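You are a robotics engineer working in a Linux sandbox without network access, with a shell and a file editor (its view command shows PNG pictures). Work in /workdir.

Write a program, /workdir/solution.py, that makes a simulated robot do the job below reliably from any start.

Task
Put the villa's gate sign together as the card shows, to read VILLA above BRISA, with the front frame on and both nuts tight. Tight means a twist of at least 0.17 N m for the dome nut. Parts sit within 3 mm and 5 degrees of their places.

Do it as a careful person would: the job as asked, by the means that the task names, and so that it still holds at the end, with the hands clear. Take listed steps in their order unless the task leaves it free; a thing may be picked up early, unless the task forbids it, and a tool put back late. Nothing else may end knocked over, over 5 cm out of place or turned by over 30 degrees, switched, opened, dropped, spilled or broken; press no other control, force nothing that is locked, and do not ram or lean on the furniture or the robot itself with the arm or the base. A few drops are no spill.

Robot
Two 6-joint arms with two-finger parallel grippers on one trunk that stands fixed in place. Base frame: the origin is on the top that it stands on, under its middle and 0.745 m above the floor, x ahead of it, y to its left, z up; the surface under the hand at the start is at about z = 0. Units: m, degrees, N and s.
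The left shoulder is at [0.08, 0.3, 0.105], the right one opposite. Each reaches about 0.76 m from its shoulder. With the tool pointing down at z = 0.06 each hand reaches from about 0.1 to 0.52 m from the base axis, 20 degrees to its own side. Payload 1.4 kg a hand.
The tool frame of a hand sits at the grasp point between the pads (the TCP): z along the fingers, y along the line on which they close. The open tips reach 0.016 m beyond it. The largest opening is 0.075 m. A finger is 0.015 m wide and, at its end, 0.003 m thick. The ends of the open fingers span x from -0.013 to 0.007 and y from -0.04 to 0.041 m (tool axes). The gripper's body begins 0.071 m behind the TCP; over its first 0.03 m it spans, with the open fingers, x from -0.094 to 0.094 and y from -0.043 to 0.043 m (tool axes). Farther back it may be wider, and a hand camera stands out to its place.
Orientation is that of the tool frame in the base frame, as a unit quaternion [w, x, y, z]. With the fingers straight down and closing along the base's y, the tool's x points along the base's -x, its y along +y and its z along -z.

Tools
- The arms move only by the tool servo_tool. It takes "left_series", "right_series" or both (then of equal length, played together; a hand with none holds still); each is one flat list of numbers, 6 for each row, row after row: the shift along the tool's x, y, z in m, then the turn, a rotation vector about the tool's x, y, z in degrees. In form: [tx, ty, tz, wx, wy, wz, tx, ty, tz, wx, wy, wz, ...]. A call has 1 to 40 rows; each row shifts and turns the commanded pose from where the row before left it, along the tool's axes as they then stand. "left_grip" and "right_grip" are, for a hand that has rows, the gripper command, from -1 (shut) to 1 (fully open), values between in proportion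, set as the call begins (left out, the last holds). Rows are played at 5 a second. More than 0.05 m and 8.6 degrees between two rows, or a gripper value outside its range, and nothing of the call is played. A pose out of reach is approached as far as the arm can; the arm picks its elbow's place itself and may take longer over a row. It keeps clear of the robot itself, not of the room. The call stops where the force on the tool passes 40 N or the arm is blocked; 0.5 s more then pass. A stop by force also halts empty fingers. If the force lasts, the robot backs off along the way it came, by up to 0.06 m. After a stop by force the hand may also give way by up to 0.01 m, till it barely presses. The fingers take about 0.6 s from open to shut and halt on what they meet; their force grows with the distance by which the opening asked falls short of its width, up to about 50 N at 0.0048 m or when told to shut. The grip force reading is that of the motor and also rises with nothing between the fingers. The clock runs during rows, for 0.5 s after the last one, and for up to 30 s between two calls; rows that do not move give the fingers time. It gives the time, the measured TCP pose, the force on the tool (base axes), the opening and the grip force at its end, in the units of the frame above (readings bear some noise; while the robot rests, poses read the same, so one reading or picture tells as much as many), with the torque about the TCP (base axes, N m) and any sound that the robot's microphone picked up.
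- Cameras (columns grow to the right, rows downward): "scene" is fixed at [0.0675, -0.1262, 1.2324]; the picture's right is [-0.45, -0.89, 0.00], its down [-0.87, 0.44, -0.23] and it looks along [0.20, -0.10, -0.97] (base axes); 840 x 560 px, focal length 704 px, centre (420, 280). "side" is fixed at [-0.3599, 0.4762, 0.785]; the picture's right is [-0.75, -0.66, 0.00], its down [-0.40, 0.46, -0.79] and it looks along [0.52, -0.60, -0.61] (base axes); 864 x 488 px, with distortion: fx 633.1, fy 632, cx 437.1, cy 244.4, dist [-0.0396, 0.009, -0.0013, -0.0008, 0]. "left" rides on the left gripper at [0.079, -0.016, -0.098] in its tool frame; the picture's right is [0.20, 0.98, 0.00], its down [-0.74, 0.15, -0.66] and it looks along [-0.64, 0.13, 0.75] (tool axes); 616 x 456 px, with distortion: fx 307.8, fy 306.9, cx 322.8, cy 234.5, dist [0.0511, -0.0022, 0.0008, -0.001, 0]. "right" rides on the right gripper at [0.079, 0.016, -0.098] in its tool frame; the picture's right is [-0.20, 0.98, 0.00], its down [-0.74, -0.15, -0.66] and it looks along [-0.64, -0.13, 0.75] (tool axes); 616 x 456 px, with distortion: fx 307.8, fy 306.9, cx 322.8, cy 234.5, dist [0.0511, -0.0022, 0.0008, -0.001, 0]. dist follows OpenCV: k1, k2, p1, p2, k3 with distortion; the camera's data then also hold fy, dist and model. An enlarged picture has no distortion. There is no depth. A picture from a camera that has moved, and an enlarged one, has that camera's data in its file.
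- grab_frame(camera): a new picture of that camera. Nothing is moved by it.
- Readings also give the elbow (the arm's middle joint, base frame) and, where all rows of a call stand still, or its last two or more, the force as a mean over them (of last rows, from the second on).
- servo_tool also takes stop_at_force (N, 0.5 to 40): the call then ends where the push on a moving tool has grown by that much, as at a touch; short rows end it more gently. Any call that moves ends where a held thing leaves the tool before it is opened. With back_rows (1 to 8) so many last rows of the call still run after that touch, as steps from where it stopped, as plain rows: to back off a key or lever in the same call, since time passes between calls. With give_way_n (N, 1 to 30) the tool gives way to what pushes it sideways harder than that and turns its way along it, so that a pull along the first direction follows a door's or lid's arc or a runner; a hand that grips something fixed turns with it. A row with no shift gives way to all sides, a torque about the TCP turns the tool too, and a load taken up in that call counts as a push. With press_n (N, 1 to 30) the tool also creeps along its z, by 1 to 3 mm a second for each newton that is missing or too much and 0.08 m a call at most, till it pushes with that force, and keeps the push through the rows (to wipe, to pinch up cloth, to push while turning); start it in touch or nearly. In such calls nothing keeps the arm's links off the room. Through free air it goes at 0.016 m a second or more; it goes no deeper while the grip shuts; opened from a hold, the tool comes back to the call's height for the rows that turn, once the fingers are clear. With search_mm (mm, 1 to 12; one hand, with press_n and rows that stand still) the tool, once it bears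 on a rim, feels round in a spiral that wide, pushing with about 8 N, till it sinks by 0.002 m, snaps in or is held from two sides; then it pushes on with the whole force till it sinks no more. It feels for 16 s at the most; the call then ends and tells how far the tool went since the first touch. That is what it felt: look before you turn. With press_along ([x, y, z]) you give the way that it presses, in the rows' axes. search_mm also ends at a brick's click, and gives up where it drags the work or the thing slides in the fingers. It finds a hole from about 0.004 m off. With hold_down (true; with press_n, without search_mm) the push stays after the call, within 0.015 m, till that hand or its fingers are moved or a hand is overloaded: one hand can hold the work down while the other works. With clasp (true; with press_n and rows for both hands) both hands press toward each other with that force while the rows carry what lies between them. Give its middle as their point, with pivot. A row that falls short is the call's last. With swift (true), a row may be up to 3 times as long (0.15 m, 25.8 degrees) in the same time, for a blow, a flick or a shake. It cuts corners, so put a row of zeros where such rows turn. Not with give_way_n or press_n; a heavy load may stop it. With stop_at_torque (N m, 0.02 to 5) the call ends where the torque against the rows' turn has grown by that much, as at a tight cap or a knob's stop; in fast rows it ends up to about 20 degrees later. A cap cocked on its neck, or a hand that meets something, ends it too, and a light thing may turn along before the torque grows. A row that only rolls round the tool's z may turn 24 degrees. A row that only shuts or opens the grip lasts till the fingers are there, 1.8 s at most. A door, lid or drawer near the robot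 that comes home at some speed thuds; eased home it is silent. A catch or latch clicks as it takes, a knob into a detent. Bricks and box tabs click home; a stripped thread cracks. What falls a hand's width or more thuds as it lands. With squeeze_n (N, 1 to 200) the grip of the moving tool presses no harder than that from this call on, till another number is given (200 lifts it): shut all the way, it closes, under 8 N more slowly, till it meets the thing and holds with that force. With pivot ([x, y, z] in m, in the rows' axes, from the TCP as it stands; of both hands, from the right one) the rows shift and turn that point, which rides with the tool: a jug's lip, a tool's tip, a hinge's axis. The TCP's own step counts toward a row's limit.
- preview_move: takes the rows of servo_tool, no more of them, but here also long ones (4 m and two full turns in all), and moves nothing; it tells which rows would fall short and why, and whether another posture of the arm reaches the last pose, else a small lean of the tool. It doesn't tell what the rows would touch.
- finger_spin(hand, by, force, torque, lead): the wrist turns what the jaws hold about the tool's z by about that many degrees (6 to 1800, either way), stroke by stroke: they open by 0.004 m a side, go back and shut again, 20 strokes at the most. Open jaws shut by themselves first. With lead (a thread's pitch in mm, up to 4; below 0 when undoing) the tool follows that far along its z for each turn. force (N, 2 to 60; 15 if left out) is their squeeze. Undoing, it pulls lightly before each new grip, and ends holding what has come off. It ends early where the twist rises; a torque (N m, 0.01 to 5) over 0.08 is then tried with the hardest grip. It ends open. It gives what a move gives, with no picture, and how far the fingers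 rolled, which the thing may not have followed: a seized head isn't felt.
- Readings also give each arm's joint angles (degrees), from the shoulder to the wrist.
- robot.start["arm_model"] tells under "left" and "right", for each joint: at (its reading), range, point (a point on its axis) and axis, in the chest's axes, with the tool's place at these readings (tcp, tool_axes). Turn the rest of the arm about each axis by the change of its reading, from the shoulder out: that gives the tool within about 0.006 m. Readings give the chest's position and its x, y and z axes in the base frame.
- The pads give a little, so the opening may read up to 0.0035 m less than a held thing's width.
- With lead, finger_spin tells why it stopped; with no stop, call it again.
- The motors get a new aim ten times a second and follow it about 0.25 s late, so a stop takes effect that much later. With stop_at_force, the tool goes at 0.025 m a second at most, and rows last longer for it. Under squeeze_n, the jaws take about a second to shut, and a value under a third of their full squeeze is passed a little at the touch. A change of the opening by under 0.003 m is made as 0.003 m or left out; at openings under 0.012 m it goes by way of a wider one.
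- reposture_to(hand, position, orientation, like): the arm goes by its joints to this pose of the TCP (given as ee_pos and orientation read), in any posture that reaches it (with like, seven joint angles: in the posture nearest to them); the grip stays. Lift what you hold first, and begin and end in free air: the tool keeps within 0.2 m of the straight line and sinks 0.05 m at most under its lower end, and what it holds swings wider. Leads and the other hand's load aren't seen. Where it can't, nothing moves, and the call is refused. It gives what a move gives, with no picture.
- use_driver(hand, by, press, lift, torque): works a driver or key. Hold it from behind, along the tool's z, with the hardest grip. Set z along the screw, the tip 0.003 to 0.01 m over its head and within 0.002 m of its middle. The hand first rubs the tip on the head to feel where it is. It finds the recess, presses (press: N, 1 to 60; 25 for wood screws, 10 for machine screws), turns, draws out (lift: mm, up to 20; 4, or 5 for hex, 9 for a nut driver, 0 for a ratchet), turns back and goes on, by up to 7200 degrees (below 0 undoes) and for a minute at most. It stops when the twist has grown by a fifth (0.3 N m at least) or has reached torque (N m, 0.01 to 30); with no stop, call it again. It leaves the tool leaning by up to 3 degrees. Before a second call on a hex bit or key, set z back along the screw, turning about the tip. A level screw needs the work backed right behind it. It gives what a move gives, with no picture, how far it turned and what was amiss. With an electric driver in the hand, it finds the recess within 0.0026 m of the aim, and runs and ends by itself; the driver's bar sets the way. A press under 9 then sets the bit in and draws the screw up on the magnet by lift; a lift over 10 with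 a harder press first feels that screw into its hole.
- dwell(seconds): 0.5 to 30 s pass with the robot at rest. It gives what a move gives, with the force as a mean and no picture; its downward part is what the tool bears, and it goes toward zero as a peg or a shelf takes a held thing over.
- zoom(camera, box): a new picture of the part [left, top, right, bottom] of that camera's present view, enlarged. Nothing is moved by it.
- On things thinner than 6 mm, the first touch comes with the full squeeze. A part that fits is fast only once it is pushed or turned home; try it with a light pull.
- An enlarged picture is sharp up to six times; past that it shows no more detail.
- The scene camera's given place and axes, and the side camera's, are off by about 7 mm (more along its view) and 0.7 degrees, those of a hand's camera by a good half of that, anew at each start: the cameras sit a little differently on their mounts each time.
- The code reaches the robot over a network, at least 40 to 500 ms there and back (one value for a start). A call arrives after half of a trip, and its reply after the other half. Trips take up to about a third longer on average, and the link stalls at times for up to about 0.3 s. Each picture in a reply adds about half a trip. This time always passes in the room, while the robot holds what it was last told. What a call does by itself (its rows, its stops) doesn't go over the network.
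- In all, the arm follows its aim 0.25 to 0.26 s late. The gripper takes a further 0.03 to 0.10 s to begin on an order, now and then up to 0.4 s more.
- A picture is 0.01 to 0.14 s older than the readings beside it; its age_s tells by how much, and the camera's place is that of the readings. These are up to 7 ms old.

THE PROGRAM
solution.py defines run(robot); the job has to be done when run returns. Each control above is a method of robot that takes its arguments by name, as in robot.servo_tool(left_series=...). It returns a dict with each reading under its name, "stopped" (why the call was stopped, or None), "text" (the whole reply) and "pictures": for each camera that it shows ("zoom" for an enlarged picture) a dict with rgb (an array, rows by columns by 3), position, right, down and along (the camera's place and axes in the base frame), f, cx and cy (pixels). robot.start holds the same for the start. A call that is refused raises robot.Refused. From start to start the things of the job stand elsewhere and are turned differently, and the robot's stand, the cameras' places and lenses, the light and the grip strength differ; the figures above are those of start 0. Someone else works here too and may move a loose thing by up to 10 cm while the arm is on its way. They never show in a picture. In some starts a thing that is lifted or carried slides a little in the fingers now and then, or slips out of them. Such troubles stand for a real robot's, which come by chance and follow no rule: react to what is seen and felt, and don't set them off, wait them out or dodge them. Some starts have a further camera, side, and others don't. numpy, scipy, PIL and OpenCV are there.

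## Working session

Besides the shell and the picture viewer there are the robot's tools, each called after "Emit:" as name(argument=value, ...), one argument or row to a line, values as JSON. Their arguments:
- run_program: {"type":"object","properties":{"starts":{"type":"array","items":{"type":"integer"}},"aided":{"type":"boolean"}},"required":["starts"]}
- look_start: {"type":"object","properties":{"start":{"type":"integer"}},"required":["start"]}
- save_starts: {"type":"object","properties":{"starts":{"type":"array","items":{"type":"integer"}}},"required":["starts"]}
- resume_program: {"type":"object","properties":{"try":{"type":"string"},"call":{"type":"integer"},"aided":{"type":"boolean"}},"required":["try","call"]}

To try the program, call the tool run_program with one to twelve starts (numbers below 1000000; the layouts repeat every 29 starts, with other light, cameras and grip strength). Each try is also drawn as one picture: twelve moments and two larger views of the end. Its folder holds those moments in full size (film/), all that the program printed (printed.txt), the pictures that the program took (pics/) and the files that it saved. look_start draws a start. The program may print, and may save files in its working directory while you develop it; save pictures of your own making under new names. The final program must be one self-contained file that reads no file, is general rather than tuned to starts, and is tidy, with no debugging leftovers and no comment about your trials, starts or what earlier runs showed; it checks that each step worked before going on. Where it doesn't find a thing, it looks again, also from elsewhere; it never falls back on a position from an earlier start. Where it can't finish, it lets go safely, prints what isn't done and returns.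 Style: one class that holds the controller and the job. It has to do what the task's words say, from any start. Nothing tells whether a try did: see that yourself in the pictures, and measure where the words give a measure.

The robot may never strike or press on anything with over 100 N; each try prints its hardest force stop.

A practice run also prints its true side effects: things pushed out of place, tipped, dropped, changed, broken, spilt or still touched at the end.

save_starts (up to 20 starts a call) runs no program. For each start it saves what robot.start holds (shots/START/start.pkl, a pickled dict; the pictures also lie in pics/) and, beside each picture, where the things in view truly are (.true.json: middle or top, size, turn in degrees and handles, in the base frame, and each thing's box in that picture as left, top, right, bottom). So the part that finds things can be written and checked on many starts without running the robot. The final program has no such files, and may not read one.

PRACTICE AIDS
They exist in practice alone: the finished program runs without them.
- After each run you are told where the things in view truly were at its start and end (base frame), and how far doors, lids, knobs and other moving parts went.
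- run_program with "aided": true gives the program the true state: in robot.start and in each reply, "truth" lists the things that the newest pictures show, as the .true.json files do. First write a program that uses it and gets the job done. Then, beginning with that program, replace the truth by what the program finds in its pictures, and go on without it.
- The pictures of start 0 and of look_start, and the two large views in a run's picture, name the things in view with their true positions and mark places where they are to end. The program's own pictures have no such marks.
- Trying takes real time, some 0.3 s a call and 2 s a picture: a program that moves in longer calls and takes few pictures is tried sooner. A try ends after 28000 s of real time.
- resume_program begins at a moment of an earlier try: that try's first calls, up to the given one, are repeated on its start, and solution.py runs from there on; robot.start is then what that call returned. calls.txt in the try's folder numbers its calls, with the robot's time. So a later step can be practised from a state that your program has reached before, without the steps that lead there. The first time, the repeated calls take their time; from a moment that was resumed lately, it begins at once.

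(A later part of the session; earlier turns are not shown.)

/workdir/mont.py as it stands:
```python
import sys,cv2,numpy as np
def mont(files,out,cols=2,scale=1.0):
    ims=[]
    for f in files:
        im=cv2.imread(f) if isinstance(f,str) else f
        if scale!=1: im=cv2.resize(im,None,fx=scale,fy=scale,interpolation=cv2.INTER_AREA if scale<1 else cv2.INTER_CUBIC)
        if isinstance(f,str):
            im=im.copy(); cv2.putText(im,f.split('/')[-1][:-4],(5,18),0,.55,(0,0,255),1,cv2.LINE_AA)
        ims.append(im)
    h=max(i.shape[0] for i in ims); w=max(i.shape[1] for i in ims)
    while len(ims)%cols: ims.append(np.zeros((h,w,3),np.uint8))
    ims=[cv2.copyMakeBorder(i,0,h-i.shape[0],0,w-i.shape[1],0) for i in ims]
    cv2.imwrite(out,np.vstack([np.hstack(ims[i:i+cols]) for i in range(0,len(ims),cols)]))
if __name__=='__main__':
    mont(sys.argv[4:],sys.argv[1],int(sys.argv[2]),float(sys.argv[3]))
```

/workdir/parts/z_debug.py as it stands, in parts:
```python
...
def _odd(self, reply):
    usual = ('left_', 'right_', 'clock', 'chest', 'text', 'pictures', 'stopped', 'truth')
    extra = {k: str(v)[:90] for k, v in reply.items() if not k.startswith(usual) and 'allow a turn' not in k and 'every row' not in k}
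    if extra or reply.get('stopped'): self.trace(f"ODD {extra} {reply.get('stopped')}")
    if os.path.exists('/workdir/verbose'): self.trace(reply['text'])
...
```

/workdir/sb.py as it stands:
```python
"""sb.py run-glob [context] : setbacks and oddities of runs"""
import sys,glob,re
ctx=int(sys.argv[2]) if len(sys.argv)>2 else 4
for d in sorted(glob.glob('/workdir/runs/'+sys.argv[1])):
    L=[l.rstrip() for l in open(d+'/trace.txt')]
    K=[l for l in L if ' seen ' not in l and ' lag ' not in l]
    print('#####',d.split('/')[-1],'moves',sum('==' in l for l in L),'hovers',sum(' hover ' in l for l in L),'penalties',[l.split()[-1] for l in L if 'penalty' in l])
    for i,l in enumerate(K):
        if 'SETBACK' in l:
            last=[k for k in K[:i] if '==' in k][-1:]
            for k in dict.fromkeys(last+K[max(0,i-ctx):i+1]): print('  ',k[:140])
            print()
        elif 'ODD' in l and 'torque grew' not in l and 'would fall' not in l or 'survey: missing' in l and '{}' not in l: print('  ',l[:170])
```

```bash
cd /workdir && python3 sb.py '025*'
```

```text
##### 025_start3 moves 21 hovers 73 penalties ['inf', 'inf', '10']
   3 7s ODD {'1.58 times; it has an f, cx and cy of its own': ''} None
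   6 15s ODD {'1.57 times; it has an f, cx and cy of its own': ''} None
   7 15s ODD {'1.00 times; it has an f, cx and cy of its own': ''} None
   8 15s ODD {'4.37 times; it has an f, cx and cy of its own': ''} None
   9 15s ODD {'4.62 times; it has an f, cx and cy of its own': ''} None
   10 15s ODD {'6.67 times; it has an f, cx and cy of its own': ''} None
   11 15s ODD {'6.67 times; it has an f, cx and cy of its own': ''} None
   12 15s ODD {'6.67 times; it has an f, cx and cy of its own': ''} None
   13 15s ODD {'6.67 times; it has an f, cx and cy of its own': ''} None
   14 15s ODD {'6.67 times; it has an f, cx and cy of its own': ''} None
   15 15s ODD {'6.67 times; it has an f, cx and cy of its own': ''} None
   16 15s ODD {'6.67 times; it has an f, cx and cy of its own': ''} None
   17 15s ODD {'6.67 times; it has an f, cx and cy of its own': ''} None
   18 15s ODD {'6.67 times; it has an f, cx and cy of its own': ''} None
   19 15s ODD {'6.67 times; it has an f, cx and cy of its own': ''} None
   20 15s ODD {'6.67 times; it has an f, cx and cy of its own': ''} None
   21 15s ODD {'6.67 times; it has an f, cx and cy of its own': ''} None
   24 30s ODD {'1.02 times; it has an f, cx and cy of its own': ''} None
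   27 33s ODD {'1.74 times; it has an f, cx and cy of its own': ''} None
   30 40s ODD {'1.74 times; it has an f, cx and cy of its own': ''} None
   36 45s ODD {'2.10 times; it has an f, cx and cy of its own': ''} None
   38 47s ODD {'2.66 times; it has an f, cx and cy of its own': ''} None
   40 50s ODD {'2.42 times; it has an f, cx and cy of its own': ''} None
   42 51s ODD {'2.46 times; it has an f, cx and cy of its own': ''} None
   44 54s ODD {'2.51 times; it has an f, cx and cy of its own': ''} None
   48 64s ODD {'1.02 times; it has an f, cx and cy of its own': ''} None
   50 66s ODD {'1.02 times; it has an f, cx and cy of its own': ''} None
   52 68s ODD {'1.02 times; it has an f, cx and cy of its own': ''} None
   55 72s ODD {'1.02 times; it has an f, cx and cy of its own': ''} None
   58 76s ODD {'1.02 times; it has an f, cx and cy of its own': ''} None
   62 80s ODD {'2.09 times; it has an f, cx and cy of its own': ''} None
   64 82s ODD {'2.65 times; it has an f, cx and cy of its own': ''} None
   66 85s ODD {'2.63 times; it has an f, cx and cy of its own': ''} None
   68 87s ODD {'2.45 times; it has an f, cx and cy of its own': ''} None
   70 89s ODD {'2.48 times; it has an f, cx and cy of its own': ''} None
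   72 92s ODD {'2.51 times; it has an f, cx and cy of its own': ''} None
   75 98s ODD {'1.02 times; it has an f, cx and cy of its own': ''} None
   77 100s ODD {'1.02 times; it has an f, cx and cy of its own': ''} None
   79 102s ODD {'1.02 times; it has an f, cx and cy of its own': ''} None
   82 106s ODD {'1.02 times; it has an f, cx and cy of its own': ''} None
   85 110s ODD {'1.02 times; it has an f, cx and cy of its own': ''} None
   91 117s ODD {'2.08 times; it has an f, cx and cy of its own': ''} None
   93 119s ODD {'2.62 times; it has an f, cx and cy of its own': ''} None
   95 121s ODD {'2.62 times; it has an f, cx and cy of its own': ''} None
   97 124s ODD {'2.43 times; it has an f, cx and cy of its own': ''} None
   99 126s ODD {'2.48 times; it has an f, cx and cy of its own': ''} None
   101 128s ODD {'2.51 times; it has an f, cx and cy of its own': ''} None
   104 132s ODD {'1.02 times; it has an f, cx and cy of its own': ''} None
   106 134s ODD {'1.02 times; it has an f, cx and cy of its own': ''} None
   108 136s ODD {'1.02 times; it has an f, cx and cy of its own': ''} None
   110 138s ODD {'1.02 times; it has an f, cx and cy of its own': ''} None
   113 142s ODD {'1.02 times; it has an f, cx and cy of its own': ''} None
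   116 146s ODD {'1.02 times; it has an f, cx and cy of its own': ''} None
   120 155s ODD {'2.12 times; it has an f, cx and cy of its own': ''} None
   122 157s ODD {'2.65 times; it has an f, cx and cy of its own': ''} None
   124 159s ODD {'2.45 times; it has an f, cx and cy of its own': ''} None
   126 161s ODD {'2.51 times; it has an f, cx and cy of its own': ''} None
   128 164s ODD {'2.51 times; it has an f, cx and cy of its own': ''} None
   131 170s ODD {'1.02 times; it has an f, cx and cy of its own': ''} None
   133 172s ODD {'1.02 times; it has an f, cx and cy of its own': ''} None
   135 174s ODD {'1.02 times; it has an f, cx and cy of its own': ''} None
   137 176s ODD {'1.02 times; it has an f, cx and cy of its own': ''} None
   140 180s ODD {'1.02 times; it has an f, cx and cy of its own': ''} None
   143 184s ODD {'1.02 times; it has an f, cx and cy of its own': ''} None
   147 189s ODD {'2.10 times; it has an f, cx and cy of its own': ''} None
   149 191s ODD {'2.63 times; it has an f, cx and cy of its own': ''} None
   151 193s ODD {'2.45 times; it has an f, cx and cy of its own': ''} None
   153 195s ODD {'2.50 times; it has an f, cx and cy of its own': ''} None
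   155 198s ODD {'2.51 times; it has an f, cx and cy of its own': ''} None
   158 204s ODD {'1.02 times; it has an f, cx and cy of its own': ''} None
   160 206s ODD {'1.02 times; it has an f, cx and cy of its own': ''} None
   162 208s ODD {'1.02 times; it has an f, cx and cy of its own': ''} None
   164 210s ODD {'1.02 times; it has an f, cx and cy of its own': ''} None
   166 212s ODD {'1.02 times; it has an f, cx and cy of its own': ''} None
   168 214s ODD {'1.02 times; it has an f, cx and cy of its own': ''} None
   171 218s ODD {'1.02 times; it has an f, cx and cy of its own': ''} None
   178 235s ODD {'1.74 times; it has an f, cx and cy of its own': ''} None
   181 239s ODD {'1.75 times; it has an f, cx and cy of its own': ''} None
   184 245s ODD {'1.74 times; it has an f, cx and cy of its own': ''} None
   188 247s ODD {'2.10 times; it has an f, cx and cy of its own': ''} None
   190 250s ODD {'2.63 times; it has an f, cx and cy of its own': ''} None
   192 252s ODD {'2.44 times; it has an f, cx and cy of its own': ''} None
   194 254s ODD {'2.48 times; it has an f, cx and cy of its own': ''} None
   196 256s ODD {'2.51 times; it has an f, cx and cy of its own': ''} None
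   203 271s ODD {'2.59 times; it has an f, cx and cy of its own': ''} None
   210 290s ODD {'2.09 times; it has an f, cx and cy of its own': ''} None
   212 292s ODD {'2.65 times; it has an f, cx and cy of its own': ''} None
   214 294s ODD {'2.45 times; it has an f, cx and cy of its own': ''} None
   216 296s ODD {'2.51 times; it has an f, cx and cy of its own': ''} None
   218 299s ODD {'2.51 times; it has an f, cx and cy of its own': ''} None
   221 303s ODD {'1.02 times; it has an f, cx and cy of its own': ''} None
   223 305s ODD {'1.02 times; it has an f, cx and cy of its own': ''} None
   225 307s ODD {'1.02 times; it has an f, cx and cy of its own': ''} None
   228 311s ODD {'1.02 times; it has an f, cx and cy of its own': ''} None
   231 315s ODD {'1.02 times; it has an f, cx and cy of its own': ''} None
   235 320s ODD {'2.04 times; it has an f, cx and cy of its own': ''} None
   237 322s ODD {'2.61 times; it has an f, cx and cy of its own': ''} None
   239 324s ODD {'2.42 times; it has an f, cx and cy of its own': ''} None
   241 326s ODD {'2.47 times; it has an f, cx and cy of its own': ''} None
   243 329s ODD {'2.50 times; it has an f, cx and cy of its own': ''} None
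   246 334s ODD {'1.02 times; it has an f, cx and cy of its own': ''} None
   248 336s ODD {'1.02 times; it has an f, cx and cy of its own': ''} None
   250 338s ODD {'1.02 times; it has an f, cx and cy of its own': ''} None
   253 342s ODD {'1.02 times; it has an f, cx and cy of its own': ''} None
   256 346s ODD {'1.02 times; it has an f, cx and cy of its own': ''} None
   260 350s ODD {'2.10 times; it has an f, cx and cy of its own': ''} None
   262 352s ODD {'2.65 times; it has an f, cx and cy of its own': ''} None
   264 354s ODD {'2.45 times; it has an f, cx and cy of its own': ''} None
   266 356s ODD {'2.51 times; it has an f, cx and cy of its own': ''} None
   268 359s ODD {'2.51 times; it has an f, cx and cy of its own': ''} None
   271 363s ODD {'1.02 times; it has an f, cx and cy of its own': ''} None
   273 366s ODD {'1.02 times; it has an f, cx and cy of its own': ''} None
   275 367s ODD {'1.02 times; it has an f, cx and cy of its own': ''} None
   278 371s ODD {'1.02 times; it has an f, cx and cy of its own': ''} None
   281 376s ODD {'1.02 times; it has an f, cx and cy of its own': ''} None
   285 380s ODD {'2.11 times; it has an f, cx and cy of its own': ''} None
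   287 382s ODD {'2.65 times; it has an f, cx and cy of its own': ''} None
   289 385s ODD {'2.46 times; it has an f, cx and cy of its own': ''} None
   291 386s ODD {'2.50 times; it has an f, cx and cy of its own': ''} None
   293 389s ODD {'2.51 times; it has an f, cx and cy of its own': ''} None
   296 397s ODD {'1.02 times; it has an f, cx and cy of its own': ''} None
   298 399s ODD {'1.02 times; it has an f, cx and cy of its own': ''} None
   300 401s ODD {'1.02 times; it has an f, cx and cy of its own': ''} None
   302 403s ODD {'1.02 times; it has an f, cx and cy of its own': ''} None
   305 407s ODD {'1.02 times; it has an f, cx and cy of its own': ''} None
   308 411s ODD {'1.02 times; it has an f, cx and cy of its own': ''} None
   315 429s ODD {'2.08 times; it has an f, cx and cy of its own': ''} None
   317 431s ODD {'2.62 times; it has an f, cx and cy of its own': ''} None
   319 433s ODD {'2.42 times; it has an f, cx and cy of its own': ''} None
   321 435s ODD {'2.49 times; it has an f, cx and cy of its own': ''} None
   323 438s ODD {'2.49 times; it has an f, cx and cy of its own': ''} None
   330 450s ODD {'2.55 times; it has an f, cx and cy of its own': ''} None
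   338 471s ODD {'2.11 times; it has an f, cx and cy of its own': ''} None
   340 473s ODD {'2.63 times; it has an f, cx and cy of its own': ''} None
   342 475s ODD {'2.66 times; it has an f, cx and cy of its own': ''} None
   344 478s ODD {'2.46 times; it has an f, cx and cy of its own': ''} None
   346 480s ODD {'2.51 times; it has an f, cx and cy of its own': ''} None
   348 482s ODD {'2.51 times; it has an f, cx and cy of its own': ''} None
   351 491s ODD {'1.02 times; it has an f, cx and cy of its own': ''} None
   353 493s ODD {'1.02 times; it has an f, cx and cy of its own': ''} None
   355 495s ODD {'1.02 times; it has an f, cx and cy of its own': ''} None
   357 498s ODD {'1.02 times; it has an f, cx and cy of its own': ''} None
   360 502s ODD {'1.02 times; it has an f, cx and cy of its own': ''} None
   364 506s ODD {'1.02 times; it has an f, cx and cy of its own': ''} None
   366 508s ODD {'1.02 times; it has an f, cx and cy of its own': ''} None
   368 510s ODD {'1.02 times; it has an f, cx and cy of its own': ''} None
   370 513s ODD {'1.02 times; it has an f, cx and cy of its own': ''} None
   372 515s ODD {'1.02 times; it has an f, cx and cy of its own': ''} None
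   374 518s ODD {'1.02 times; it has an f, cx and cy of its own': ''} None
   377 526s ODD {'1.02 times; it has an f, cx and cy of its own': ''} None
   379 528s ODD {'1.02 times; it has an f, cx and cy of its own': ''} None
   381 530s ODD {'1.02 times; it has an f, cx and cy of its own': ''} None
   383 532s ODD {'1.02 times; it has an f, cx and cy of its own': ''} None
   385 534s ODD {'1.02 times; it has an f, cx and cy of its own': ''} None
   388 538s ODD {'1.02 times; it has an f, cx and cy of its own': ''} None
   390 540s ODD {'1.02 times; it has an f, cx and cy of its own': ''} None
   393 544s ODD {'1.02 times; it has an f, cx and cy of its own': ''} None
   395 546s ODD {'1.02 times; it has an f, cx and cy of its own': ''} None
   397 549s ODD {'1.02 times; it has an f, cx and cy of its own': ''} None
   400 552s ODD {'1.02 times; it has an f, cx and cy of its own': ''} None
   402 555s ODD {'1.02 times; it has an f, cx and cy of its own': ''} None
   360 502s == frame None at [ 483. -544.   14.  -82.] right cost 5.0 grasp 13.8 1.8 to [ 319. -233.   90.]
   402 555s ODD {'1.02 times; it has an f, cx and cy of its own': ''} None
   402 555s [301] hold frame changed [-0.03 -0.26  0.02  0.24  0.05  0.05] 0.63 123
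   402 555s [302] sight sign moved [-0.34 -0.02 -0.04 -0.03 -0.06  0.13] 0.86 162
   402 555s frame at [-0.35 -0.13  6.83  0.25 -0.14 -0.03]
   403 557s SETBACK the frame does not go over the studs

   413 580s ODD {'1.00 times; it has an f, cx and cy of its own': ''} None
   414 580s ODD {'4.37 times; it has an f, cx and cy of its own': ''} None
   415 580s ODD {'4.63 times; it has an f, cx and cy of its own': ''} None
   416 580s ODD {'6.67 times; it has an f, cx and cy of its own': ''} None
   417 580s ODD {'6.67 times; it has an f, cx and cy of its own': ''} None
   422 591s ODD {'1.00 times; it has an f, cx and cy of its own': ''} None
   423 591s ODD {'4.63 times; it has an f, cx and cy of its own': ''} None
   429 604s ODD {'1.02 times; it has an f, cx and cy of its own': ''} None
   431 606s ODD {'1.02 times; it has an f, cx and cy of its own': ''} None
   433 608s ODD {'1.02 times; it has an f, cx and cy of its own': ''} None
   435 611s ODD {'1.02 times; it has an f, cx and cy of its own': ''} None
   437 613s ODD {'1.02 times; it has an f, cx and cy of its own': ''} None
   439 615s ODD {'1.02 times; it has an f, cx and cy of its own': ''} None
   442 617s ODD {'1.02 times; it has an f, cx and cy of its own': ''} None
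   444 619s ODD {'1.02 times; it has an f, cx and cy of its own': ''} None
   446 621s ODD {'1.02 times; it has an f, cx and cy of its own': ''} None
   448 624s ODD {'1.02 times; it has an f, cx and cy of its own': ''} None
   450 626s ODD {'1.02 times; it has an f, cx and cy of its own': ''} None
   452 628s ODD {'1.02 times; it has an f, cx and cy of its own': ''} None
   455 633s ODD {'1.02 times; it has an f, cx and cy of its own': ''} None
   459 641s ODD {'2.97 times; it has an f, cx and cy of its own': ''} None
   461 643s ODD {'4.44 times; it has an f, cx and cy of its own': ''} None
   463 645s ODD {'4.14 times; it has an f, cx and cy of its own': ''} None
   465 647s ODD {'4.26 times; it has an f, cx and cy of its own': ''} None
   467 650s ODD {'4.30 times; it has an f, cx and cy of its own': ''} None
   470 657s ODD {'1.02 times; it has an f, cx and cy of its own': ''} None
   472 659s ODD {'1.02 times; it has an f, cx and cy of its own': ''} None
   474 661s ODD {'1.02 times; it has an f, cx and cy of its own': ''} None
   476 663s ODD {'1.02 times; it has an f, cx and cy of its own': ''} None
   478 665s ODD {'1.02 times; it has an f, cx and cy of its own': ''} None
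   480 668s ODD {'1.02 times; it has an f, cx and cy of its own': ''} None
   486 688s ODD {'1.26 times; it has an f, cx and cy of its own': ''} None
   487 688s ODD {'3.80 times; it has an f, cx and cy of its own': ''} None
< truncated lines 204-673 >
...0 314s ODD {'2.52 times; it has an f, cx and cy of its own': ''} None
   232 316s ODD {'2.39 times; it has an f, cx and cy of its own': ''} None
   234 318s ODD {'2.43 times; it has an f, cx and cy of its own': ''} None
   236 321s ODD {'2.42 times; it has an f, cx and cy of its own': ''} None
   239 326s ODD {'1.02 times; it has an f, cx and cy of its own': ''} None
   241 329s ODD {'1.02 times; it has an f, cx and cy of its own': ''} None
   243 331s ODD {'1.02 times; it has an f, cx and cy of its own': ''} None
   245 333s ODD {'1.02 times; it has an f, cx and cy of its own': ''} None
   247 335s ODD {'1.02 times; it has an f, cx and cy of its own': ''} None
   249 338s ODD {'1.02 times; it has an f, cx and cy of its own': ''} None
   251 340s ODD {'1.02 times; it has an f, cx and cy of its own': ''} None
   254 344s ODD {'1.02 times; it has an f, cx and cy of its own': ''} None
   257 349s ODD {'1.02 times; it has an f, cx and cy of its own': ''} None
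   261 355s ODD {'2.14 times; it has an f, cx and cy of its own': ''} None
   263 358s ODD {'2.59 times; it has an f, cx and cy of its own': ''} None
   265 361s ODD {'2.38 times; it has an f, cx and cy of its own': ''} None
   267 363s ODD {'2.43 times; it has an f, cx and cy of its own': ''} None
   269 366s ODD {'2.44 times; it has an f, cx and cy of its own': ''} None
   272 372s ODD {'1.02 times; it has an f, cx and cy of its own': ''} None
   274 375s ODD {'1.02 times; it has an f, cx and cy of its own': ''} None
   276 377s ODD {'1.02 times; it has an f, cx and cy of its own': ''} None
   278 379s ODD {'1.02 times; it has an f, cx and cy of its own': ''} None
   281 383s ODD {'1.02 times; it has an f, cx and cy of its own': ''} None
   284 387s ODD {'1.02 times; it has an f, cx and cy of its own': ''} None
   290 406s ODD {'1.71 times; it has an f, cx and cy of its own': ''} None
   293 410s ODD {'1.02 times; it has an f, cx and cy of its own': ''} None
   296 416s ODD {'1.70 times; it has an f, cx and cy of its own': ''} None
   300 424s ODD {'2.04 times; it has an f, cx and cy of its own': ''} None
   302 426s ODD {'2.58 times; it has an f, cx and cy of its own': ''} None
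   304 428s ODD {'2.38 times; it has an f, cx and cy of its own': ''} None
   306 430s ODD {'2.45 times; it has an f, cx and cy of its own': ''} None
   308 433s ODD {'2.45 times; it has an f, cx and cy of its own': ''} None
   311 440s ODD {'1.02 times; it has an f, cx and cy of its own': ''} None
   313 442s ODD {'1.02 times; it has an f, cx and cy of its own': ''} None
   315 444s ODD {'1.02 times; it has an f, cx and cy of its own': ''} None
   318 448s ODD {'1.02 times; it has an f, cx and cy of its own': ''} None
   321 453s ODD {'1.02 times; it has an f, cx and cy of its own': ''} None
   325 459s ODD {'2.04 times; it has an f, cx and cy of its own': ''} None
   327 462s ODD {'2.60 times; it has an f, cx and cy of its own': ''} None
   329 464s ODD {'2.39 times; it has an f, cx and cy of its own': ''} None
   331 466s ODD {'2.44 times; it has an f, cx and cy of its own': ''} None
   333 469s ODD {'2.45 times; it has an f, cx and cy of its own': ''} None
   340 483s ODD {'2.54 times; it has an f, cx and cy of its own': ''} None
   347 502s ODD {'2.12 times; it has an f, cx and cy of its own': ''} None
   349 504s ODD {'2.59 times; it has an f, cx and cy of its own': ''} None
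   351 507s ODD {'2.59 times; it has an f, cx and cy of its own': ''} None
   353 509s ODD {'2.37 times; it has an f, cx and cy of its own': ''} None
   355 511s ODD {'2.42 times; it has an f, cx and cy of its own': ''} None
   357 514s ODD {'2.44 times; it has an f, cx and cy of its own': ''} None
   360 520s ODD {'1.02 times; it has an f, cx and cy of its own': ''} None
   362 523s ODD {'1.02 times; it has an f, cx and cy of its own': ''} None
   364 525s ODD {'1.02 times; it has an f, cx and cy of its own': ''} None
   366 527s ODD {'1.02 times; it has an f, cx and cy of its own': ''} None
   368 530s ODD {'1.02 times; it has an f, cx and cy of its own': ''} None
   370 532s ODD {'1.02 times; it has an f, cx and cy of its own': ''} None
   372 534s ODD {'1.02 times; it has an f, cx and cy of its own': ''} None
   375 538s ODD {'1.02 times; it has an f, cx and cy of its own': ''} None
   382 557s ODD {'2.11 times; it has an f, cx and cy of its own': ''} None
   384 559s ODD {'2.60 times; it has an f, cx and cy of its own': ''} None
   386 561s ODD {'2.39 times; it has an f, cx and cy of its own': ''} None
   388 563s ODD {'2.44 times; it has an f, cx and cy of its own': ''} None
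   390 566s ODD {'2.46 times; it has an f, cx and cy of its own': ''} None
   397 581s ODD {'2.57 times; it has an f, cx and cy of its own': ''} None
   401 589s ODD {'2.08 times; it has an f, cx and cy of its own': ''} None
   403 591s ODD {'2.59 times; it has an f, cx and cy of its own': ''} None
   405 594s ODD {'2.39 times; it has an f, cx and cy of its own': ''} None
   407 596s ODD {'2.44 times; it has an f, cx and cy of its own': ''} None
   409 598s ODD {'2.45 times; it has an f, cx and cy of its own': ''} None
   412 603s ODD {'1.02 times; it has an f, cx and cy of its own': ''} None
   414 605s ODD {'1.02 times; it has an f, cx and cy of its own': ''} None
   416 607s ODD {'1.02 times; it has an f, cx and cy of its own': ''} None
   418 610s ODD {'1.02 times; it has an f, cx and cy of its own': ''} None
   421 614s ODD {'1.02 times; it has an f, cx and cy of its own': ''} None
   424 618s ODD {'1.02 times; it has an f, cx and cy of its own': ''} None
   431 637s ODD {'2.11 times; it has an f, cx and cy of its own': ''} None
   433 640s ODD {'2.56 times; it has an f, cx and cy of its own': ''} None
   435 643s ODD {'2.54 times; it has an f, cx and cy of its own': ''} None
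   437 645s ODD {'2.36 times; it has an f, cx and cy of its own': ''} None
   439 647s ODD {'2.41 times; it has an f, cx and cy of its own': ''} None
   441 650s ODD {'2.42 times; it has an f, cx and cy of its own': ''} None
   448 664s ODD {'2.49 times; it has an f, cx and cy of its own': ''} None
   452 670s ODD {'2.13 times; it has an f, cx and cy of its own': ''} None
   454 673s ODD {'2.59 times; it has an f, cx and cy of its own': ''} None
   456 675s ODD {'2.37 times; it has an f, cx and cy of its own': ''} None
   458 677s ODD {'2.43 times; it has an f, cx and cy of its own': ''} None
   460 680s ODD {'2.44 times; it has an f, cx and cy of its own': ''} None
   463 687s ODD {'1.02 times; it has an f, cx and cy of its own': ''} None
   465 690s ODD {'1.02 times; it has an f, cx and cy of its own': ''} None
   467 692s ODD {'1.02 times; it has an f, cx and cy of its own': ''} None
   469 694s ODD {'1.02 times; it has an f, cx and cy of its own': ''} None
   471 696s ODD {'1.02 times; it has an f, cx and cy of its own': ''} None
   474 700s ODD {'1.02 times; it has an f, cx and cy of its own': ''} None
   477 704s ODD {'1.02 times; it has an f, cx and cy of its own': ''} None
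   485 725s ODD {'1.97 times; it has an f, cx and cy of its own': ''} None
   487 728s ODD {'2.50 times; it has an f, cx and cy of its own': ''} None
   489 730s ODD {'2.49 times; it has an f, cx and cy of its own': ''} None
   491 732s ODD {'2.50 times; it has an f, cx and cy of its own': ''} None
   493 735s ODD {'2.36 times; it has an f, cx and cy of its own': ''} None
   495 737s ODD {'2.39 times; it has an f, cx and cy of its own': ''} None
   497 740s ODD {'2.42 times; it has an f, cx and cy of its own': ''} None
   500 745s ODD {'1.02 times; it has an f, cx and cy of its own': ''} None
   502 747s ODD {'1.02 times; it has an f, cx and cy of its own': ''} None
   504 749s ODD {'1.02 times; it has an f, cx and cy of its own': ''} None
   506 752s ODD {'1.02 times; it has an f, cx and cy of its own': ''} None
   508 754s ODD {'1.02 times; it has an f, cx and cy of its own': ''} None
   510 756s ODD {'1.02 times; it has an f, cx and cy of its own': ''} None
   513 760s ODD {'1.02 times; it has an f, cx and cy of its own': ''} None
   517 768s ODD {'1.02 times; it has an f, cx and cy of its own': ''} None
   519 771s ODD {'1.02 times; it has an f, cx and cy of its own': ''} None
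   521 773s ODD {'1.02 times; it has an f, cx and cy of its own': ''} None
   523 775s ODD {'1.02 times; it has an f, cx and cy of its own': ''} None
   525 778s ODD {'1.02 times; it has an f, cx and cy of its own': ''} None
   528 786s ODD {'1.02 times; it has an f, cx and cy of its own': ''} None
   530 788s ODD {'1.02 times; it has an f, cx and cy of its own': ''} None
   532 791s ODD {'1.02 times; it has an f, cx and cy of its own': ''} None
   534 793s ODD {'1.02 times; it has an f, cx and cy of its own': ''} None
   537 798s ODD {'1.02 times; it has an f, cx and cy of its own': ''} None
   544 817s ODD {'2.95 times; it has an f, cx and cy of its own': ''} None
   546 820s ODD {'4.35 times; it has an f, cx and cy of its own': ''} None
   548 822s ODD {'4.38 times; it has an f, cx and cy of its own': ''} None
   550 825s ODD {'4.07 times; it has an f, cx and cy of its own': ''} None
   552 827s ODD {'4.22 times; it has an f, cx and cy of its own': ''} None
   554 830s ODD {'4.18 times; it has an f, cx and cy of its own': ''} None
   557 834s ODD {'1.02 times; it has an f, cx and cy of its own': ''} None
   559 836s ODD {'1.02 times; it has an f, cx and cy of its own': ''} None
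   561 838s ODD {'1.02 times; it has an f, cx and cy of its own': ''} None
   563 841s ODD {'1.02 times; it has an f, cx and cy of its own': ''} None
   569 861s ODD {'1.02 times; it has an f, cx and cy of its own': ''} None
   570 861s ODD {'3.76 times; it has an f, cx and cy of its own': ''} None
   576 883s ODD {'1.02 times; it has an f, cx and cy of its own': ''} None
   577 883s ODD {'3.70 times; it has an f, cx and cy of its own': ''} None
   583 905s ODD {'1.02 times; it has an f, cx and cy of its own': ''} None
   584 905s ODD {'3.76 times; it has an f, cx and cy of its own': ''} None
   590 927s ODD {'1.02 times; it has an f, cx and cy of its own': ''} None
   591 927s ODD {'3.73 times; it has an f, cx and cy of its own': ''} None
   597 949s ODD {'1.02 times; it has an f, cx and cy of its own': ''} None
   598 949s ODD {'3.70 times; it has an f, cx and cy of its own': ''} None
   604 971s ODD {'1.02 times; it has an f, cx and cy of its own': ''} None
   605 971s ODD {'3.70 times; it has an f, cx and cy of its own': ''} None
   611 993s ODD {'1.02 times; it has an f, cx and cy of its own': ''} None
   612 993s ODD {'3.70 times; it has an f, cx and cy of its own': ''} None
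   614 996s ODD {'1.02 times; it has an f, cx and cy of its own': ''} None
   620 1017s ODD {'1.02 times; it has an f, cx and cy of its own': ''} None
   621 1017s ODD {'3.70 times; it has an f, cx and cy of its own': ''} None
   623 1020s ODD {'1.02 times; it has an f, cx and cy of its own': ''} None
   629 1042s ODD {'1.02 times; it has an f, cx and cy of its own': ''} None
   630 1042s ODD {'3.73 times; it has an f, cx and cy of its own': ''} None
   635 1061s ODD {'1.02 times; it has an f, cx and cy of its own': ''} None
   636 1061s ODD {'3.53 times; it has an f, cx and cy of its own': ''} None
   638 1063s ODD {'1.02 times; it has an f, cx and cy of its own': ''} None
   644 1070s ODD {'1.02 times; it has an f, cx and cy of its own': ''} None
   646 1072s ODD {'1.02 times; it has an f, cx and cy of its own': ''} None
   648 1074s ODD {'1.02 times; it has an f, cx and cy of its own': ''} None
   650 1075s ODD {'1.02 times; it has an f, cx and cy of its own': ''} None
   652 1077s ODD {'1.02 times; it has an f, cx and cy of its own': ''} None
   654 1078s ODD {'1.02 times; it has an f, cx and cy of its own': ''} None
   661 1088s ODD {'2.86 times; it has an f, cx and cy of its own': ''} None
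   663 1090s ODD {'4.38 times; it has an f, cx and cy of its own': ''} None
   665 1092s ODD {'4.35 times; it has an f, cx and cy of its own': ''} None
   667 1095s ODD {'4.00 times; it has an f, cx and cy of its own': ''} None
   669 1097s ODD {'4.18 times; it has an f, cx and cy of its own': ''} None
   671 1100s ODD {'4.18 times; it has an f, cx and cy of its own': ''} None
   679 1119s ODD {'3.94 times; it has an f, cx and cy of its own': ''} None
   686 1140s ODD {'2.76 times; it has an f, cx and cy of its own': ''} None
   688 1143s ODD {'4.41 times; it has an f, cx and cy of its own': ''} None
   690 1145s ODD {'4.07 times; it has an f, cx and cy of its own': ''} None
   692 1147s ODD {'4.22 times; it has an f, cx and cy of its own': ''} None
   694 1150s ODD {'4.20 times; it has an f, cx and cy of its own': ''} None
   697 1158s ODD {'1.02 times; it has an f, cx and cy of its own': ''} None
   699 1161s ODD {'1.02 times; it has an f, cx and cy of its own': ''} None
   701 1163s ODD {'1.02 times; it has an f, cx and cy of its own': ''} None
   703 1166s ODD {'1.02 times; it has an f, cx and cy of its own': ''} None
   705 1168s ODD {'1.02 times; it has an f, cx and cy of its own': ''} None
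   707 1170s ODD {'1.02 times; it has an f, cx and cy of its own': ''} None
   713 1191s ODD {'1.12 times; it has an f, cx and cy of its own': ''} None
   714 1191s ODD {'3.76 times; it has an f, cx and cy of its own': ''} None
   716 1194s ODD {'1.12 times; it has an f, cx and cy of its own': ''} None
   721 1215s ODD {'1.12 times; it has an f, cx and cy of its own': ''} None
   722 1215s ODD {'3.70 times; it has an f, cx and cy of its own': ''} None
   727 1236s ODD {'1.11 times; it has an f, cx and cy of its own': ''} None
   728 1236s ODD {'3.67 times; it has an f, cx and cy of its own': ''} None
   733 1256s ODD {'1.11 times; it has an f, cx and cy of its own': ''} None
   734 1256s ODD {'3.73 times; it has an f, cx and cy of its own': ''} None
   739 1278s ODD {'1.11 times; it has an f, cx and cy of its own': ''} None
   740 1278s ODD {'3.73 times; it has an f, cx and cy of its own': ''} None
   745 1299s ODD {'1.10 times; it has an f, cx and cy of its own': ''} None
   746 1299s ODD {'3.67 times; it has an f, cx and cy of its own': ''} None
   751 1320s ODD {'1.11 times; it has an f, cx and cy of its own': ''} None
   752 1320s ODD {'3.73 times; it has an f, cx and cy of its own': ''} None
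   757 1341s ODD {'1.10 times; it has an f, cx and cy of its own': ''} None
   758 1341s ODD {'3.70 times; it has an f, cx and cy of its own': ''} None
   763 1362s ODD {'1.10 times; it has an f, cx and cy of its own': ''} None
   764 1362s ODD {'3.73 times; it has an f, cx and cy of its own': ''} None
   769 1386s ODD {'1.08 times; it has an f, cx and cy of its own': ''} None
   770 1386s ODD {'3.70 times; it has an f, cx and cy of its own': ''} None
   772 1389s ODD {'1.09 times; it has an f, cx and cy of its own': ''} None
   785 1405s ODD {'1.16 times; it has an f, cx and cy of its own': ''} None
   787 1406s ODD {'1.16 times; it has an f, cx and cy of its own': ''} None
   789 1408s ODD {'1.17 times; it has an f, cx and cy of its own': ''} None
```

```bash
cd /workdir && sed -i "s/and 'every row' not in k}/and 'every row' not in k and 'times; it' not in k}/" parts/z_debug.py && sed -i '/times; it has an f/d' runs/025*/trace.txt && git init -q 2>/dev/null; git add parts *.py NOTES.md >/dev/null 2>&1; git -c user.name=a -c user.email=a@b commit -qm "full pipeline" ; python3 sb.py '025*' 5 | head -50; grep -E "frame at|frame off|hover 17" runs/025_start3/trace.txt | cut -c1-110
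```

```text
##### 025_start3 moves 21 hovers 73 penalties ['inf', 'inf', '10']
   360 502s == frame None at [ 483. -544.   14.  -82.] right cost 5.0 grasp 13.8 1.8 to [ 319. -233.   90.]
   400 552s hover 17: miss 0.37 [-0.06  0.33  0.35  0.16 -0.13  0.18]
   401 555s sunk to [-1.8   0.08 -6.51 -0.05 -0.13 -0.04]
   402 555s [301] hold frame changed [-0.03 -0.26  0.02  0.24  0.05  0.05] 0.63 123
   402 555s [302] sight sign moved [-0.34 -0.02 -0.04 -0.03 -0.06  0.13] 0.86 162
   402 555s frame at [-0.35 -0.13  6.83  0.25 -0.14 -0.03]
   403 557s SETBACK the frame does not go over the studs

##### 025_start4 moves 18 hovers 85 penalties []
##### 025_start5 moves 24 hovers 89 penalties ['inf', 'inf']
   122 160s == tile R at [  49. -121.    0.  -22.] left cost 2.1 grasp 58 0.4 to (1, 1)
   123 160s routes left [-89.  36.  69.  72.  84. -66.] worst 6944
   126 165s [95] sight tile moved [-1.38 -5.53  0.98 -0.4   0.05 -0.  ] 0.94 92
   128 167s [96] sight tile moved [-0.56  0.14  0.12 -0.18  0.13 -0.09] 0.90 88
   128 167s hover 15: miss 0.59 [-0.38 -0.45  0.03 -0.52 -0.35 -0.25]
   129 170s sunk to [-2.08 -0.61 -8.31 -0.52 -0.35 -0.25]
   129 170s SETBACK the fingers do not get down to the tile

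   145 184s == tile L at [ 190. -111.    0.  -79.] left cost 2.1 grasp 58 0.4 to (0, 2)
   179 240s hover 12: miss 0.81 [ 0.68 -0.37 -0.37 -0.03  0.13  0.  ]
   181 242s [134] hold tile changed [ 0.04 -0.    0.01 -0.05 -0.13 -0.1 ] 0.84 63
   181 242s [135] sight sign moved [ 0.48 -0.23 -0.17  0.01 -0.   -0.1 ] 0.75 69
   181 242s hover 12: miss 0.79 [ 0.69  0.34 -0.35  0.13 -0.41  0.24]
   182 245s sunk to [ 0.07  0.59 -8.85  0.21 -0.49  0.23]
   182 245s SETBACK the tile does not go down into its row

   204 270s == tile L at [491. 233.   0.   0.] left cost 4.4 grasp 58 1.8 to (0, 2)
   204 270s [149] survey: missing {}
   204 270s routes left [-10.  31.  78.  56.  88. -10.] worst 0
   205 270s routes left [-10.  31.  78.  56.  88. -10.] worst 0
   208 285s [151] sight tile moved [ 14.84 -22.77  23.78   3.9   -3.65   4.27] 0.15 13
   208 285s SETBACK the tile is not where it was

381 530s hover 17: miss 0.71 [-0.42 -0.47  0.46  0.02 -0.17 -0.22]
383 532s hover 17: miss 0.60 [ 0.15 -0.45 -0.95  0.11 -0.04 -0.07]
385 534s frame at [-0.41 -0.5   6.69 -0.34 -0.05 -0.03]
388 538s hover 17: miss 0.54 [ 0.46 -0.39  0.31 -0.19 -0.11 -0.05]
390 540s frame at [-0.47 -0.06  6.8   0.43 -0.02  0.16]
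393 544s hover 17: miss 0.77 [-0.52  0.62 -0.14  0.36  0.12  0.19]
395 546s hover 17: miss 0.44 [ 0.2   0.01 -0.53 -0.03  0.04 -0.26]
397 549s frame at [-0.3  -0.59  6.67 -0.06  0.08  0.27]
400 552s hover 17: miss 0.37 [-0.06  0.33  0.35  0.16 -0.13  0.18]
402 555s frame at [-0.35 -0.13  6.83  0.25 -0.14 -0.03]
446 621s hover 17: miss 0.75 [-0.44  0.62 -0.16 -0.01  0.04  0.05]
448 624s hover 17: miss 0.82 [ 0.58 -0.61  0.79  0.11 -0.24 -0.01]
450 626s hover 17: miss 0.31 [-0.05 -0.2   0.08 -0.05 -0.1  -0.19]
452 628s frame at [ 0.22  0.65  3.12 -1.21 -0.35  0.25]
455 633s [333] frame off [ 0.77  0.31  0.57 -0.67 -0.13  0.06] 0.55 111bash: git: command not found
```

```bash
cd /workdir && mkdir -p keep && cp -r parts keep/v1 && grep -E "^1(7[0-9]|8[0-9]|9[0-9]|20[0-4]) " runs/025_start5/trace.txt | grep -E "slot|sunk|routes|seen|sight tile|ODD" | cut -c1-130 | head -24; grep -E "^1[4-6][0-9] " runs/025_start5/trace.txt | grep -E "slot|sunk|hold|grip" | cut -c1-140; python3 mont.py view/a.png 2 1 runs/025_start3/n0301.jpg runs/025_start5/n0096.jpg runs/025_start5/n0135.jpg runs/025_start5/n0151.jpg
```

```text
174 233s sunk to [-0.43 -0.1  -9.   -0.12 -0.12 -0.03]
177 237s sunk to [-0.36  0.54 -8.53 -0.17 -0.49 -0.24]
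182 245s sunk to [ 0.07  0.59 -8.85  0.21 -0.49  0.23]
183 247s routes left [-9. 43. 59. 71. 90. -9.] worst 0
187 258s sunk to [ 0.6   1.03 -2.94 -0.01 -0.01 -0.21]
190 262s [137] sight tile moved [ 0.03 -0.51  0.58  0.04 -0.24  0.25] 0.87 85
190 262s routes left [142.  15.  72.  82.  90.   0.] worst 0
194 270s [138] seen sign None [319.04  56.65  -9.73   0.71   0.21 -89.9 ] share 0.97 180 letter 1.00 1.00
195 270s [139] seen frame on rest None [ 463.22 -263.81   -0.6     0.19    0.33  -80.36] share 0.62 195 letter 1.00 1.00
196 270s [140] seen tile I [335.86 260.73 -13.16   0.24  -0.13  39.36] share 0.94 92 letter 0.97 0.75
197 270s [141] seen tile L [496.11 233.75 -13.13  -0.02  -0.21   0.41] share 0.99 97 letter 0.95 0.24
198 270s [142] seen tile V [ 278.6  -264.23  -12.19    0.28   -0.18  -21.26] share 1.00 98 letter 0.92 0.64
199 270s [143] seen tile S [525.97 405.3  -10.18   0.59   0.39 101.31] share 0.97 95 letter 0.90 0.32
157 212s sunk to [ 1.64 -0.65  1.11  0.09  0.09 -0.31]
160 214s [116] grip moved it [-0.55  1.3  -0.4  -0.19  0.03 -0.04] 0.84; planned [ 1.77  0.05  1.98 -0.09 -0.38 -0.29]
160 214s gripped 56.9 force 52.0
162 217s [118] hold tile changed [ 1.79  0.06  1.94 -0.12 -0.4  -0.29] 0.87 66
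162 217s slot (0, 2) low -61.20 high 1.03
165 221s [120] hold tile changed [-0.38 -0.09  0.55 -0.12  0.23 -0.02] 0.91 68
167 224s [122] hold tile changed [ 0.29  0.04 -0.17  0.11 -0.34 -0.09] 0.89 67
169 226s [124] hold tile changed [-0.02  0.   -0.03 -0.02  0.16  0.02] 0.93 70
```

View /workdir/view/a.png

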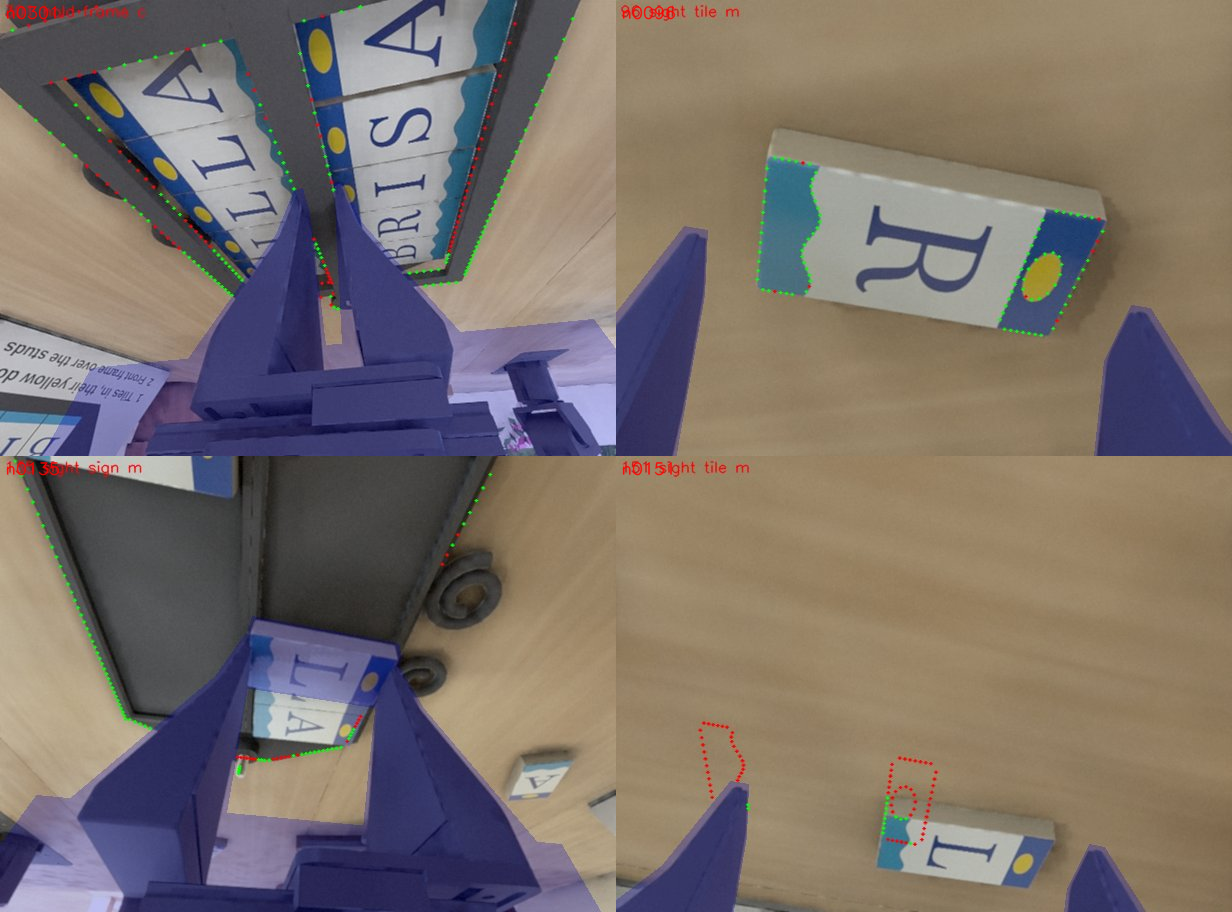

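```bash
cd /workdir && ls && wc -l parts/*.py
```

```text
C16.npy
__pycache__
an2.py
an3.py
build.py
core.py
dev.py
e1.py
e2.py
e3.py
e4.py
ed.py
ex.sh
exp
gp.pkl
kd.pkl
keep
kin.py
kin2.py
lg.py
m_fing.py
m_fing2.py
m_frame.py
m_sign.py
m_sign2.py
m_tile.py
m_tile2.py
meas.py
mont.py
o1.txt
o2.txt
offline.py
parts
parts_ctx3
pics
plotlog.py
resume.txt
runs
sb.py
shots
solution.py
start0
sv.pkl
t1.py
t2.py
t3.py
t4.py
t5.py
t6.py
t7.py
t8.py
tools_plot.py
tv.pkl
view
  134 parts/a_geom.py
  390 parts/b_vision.py
   64 parts/c_grasp.py
  928 parts/d_class.py
   56 parts/z_debug.py
 1572 total
```

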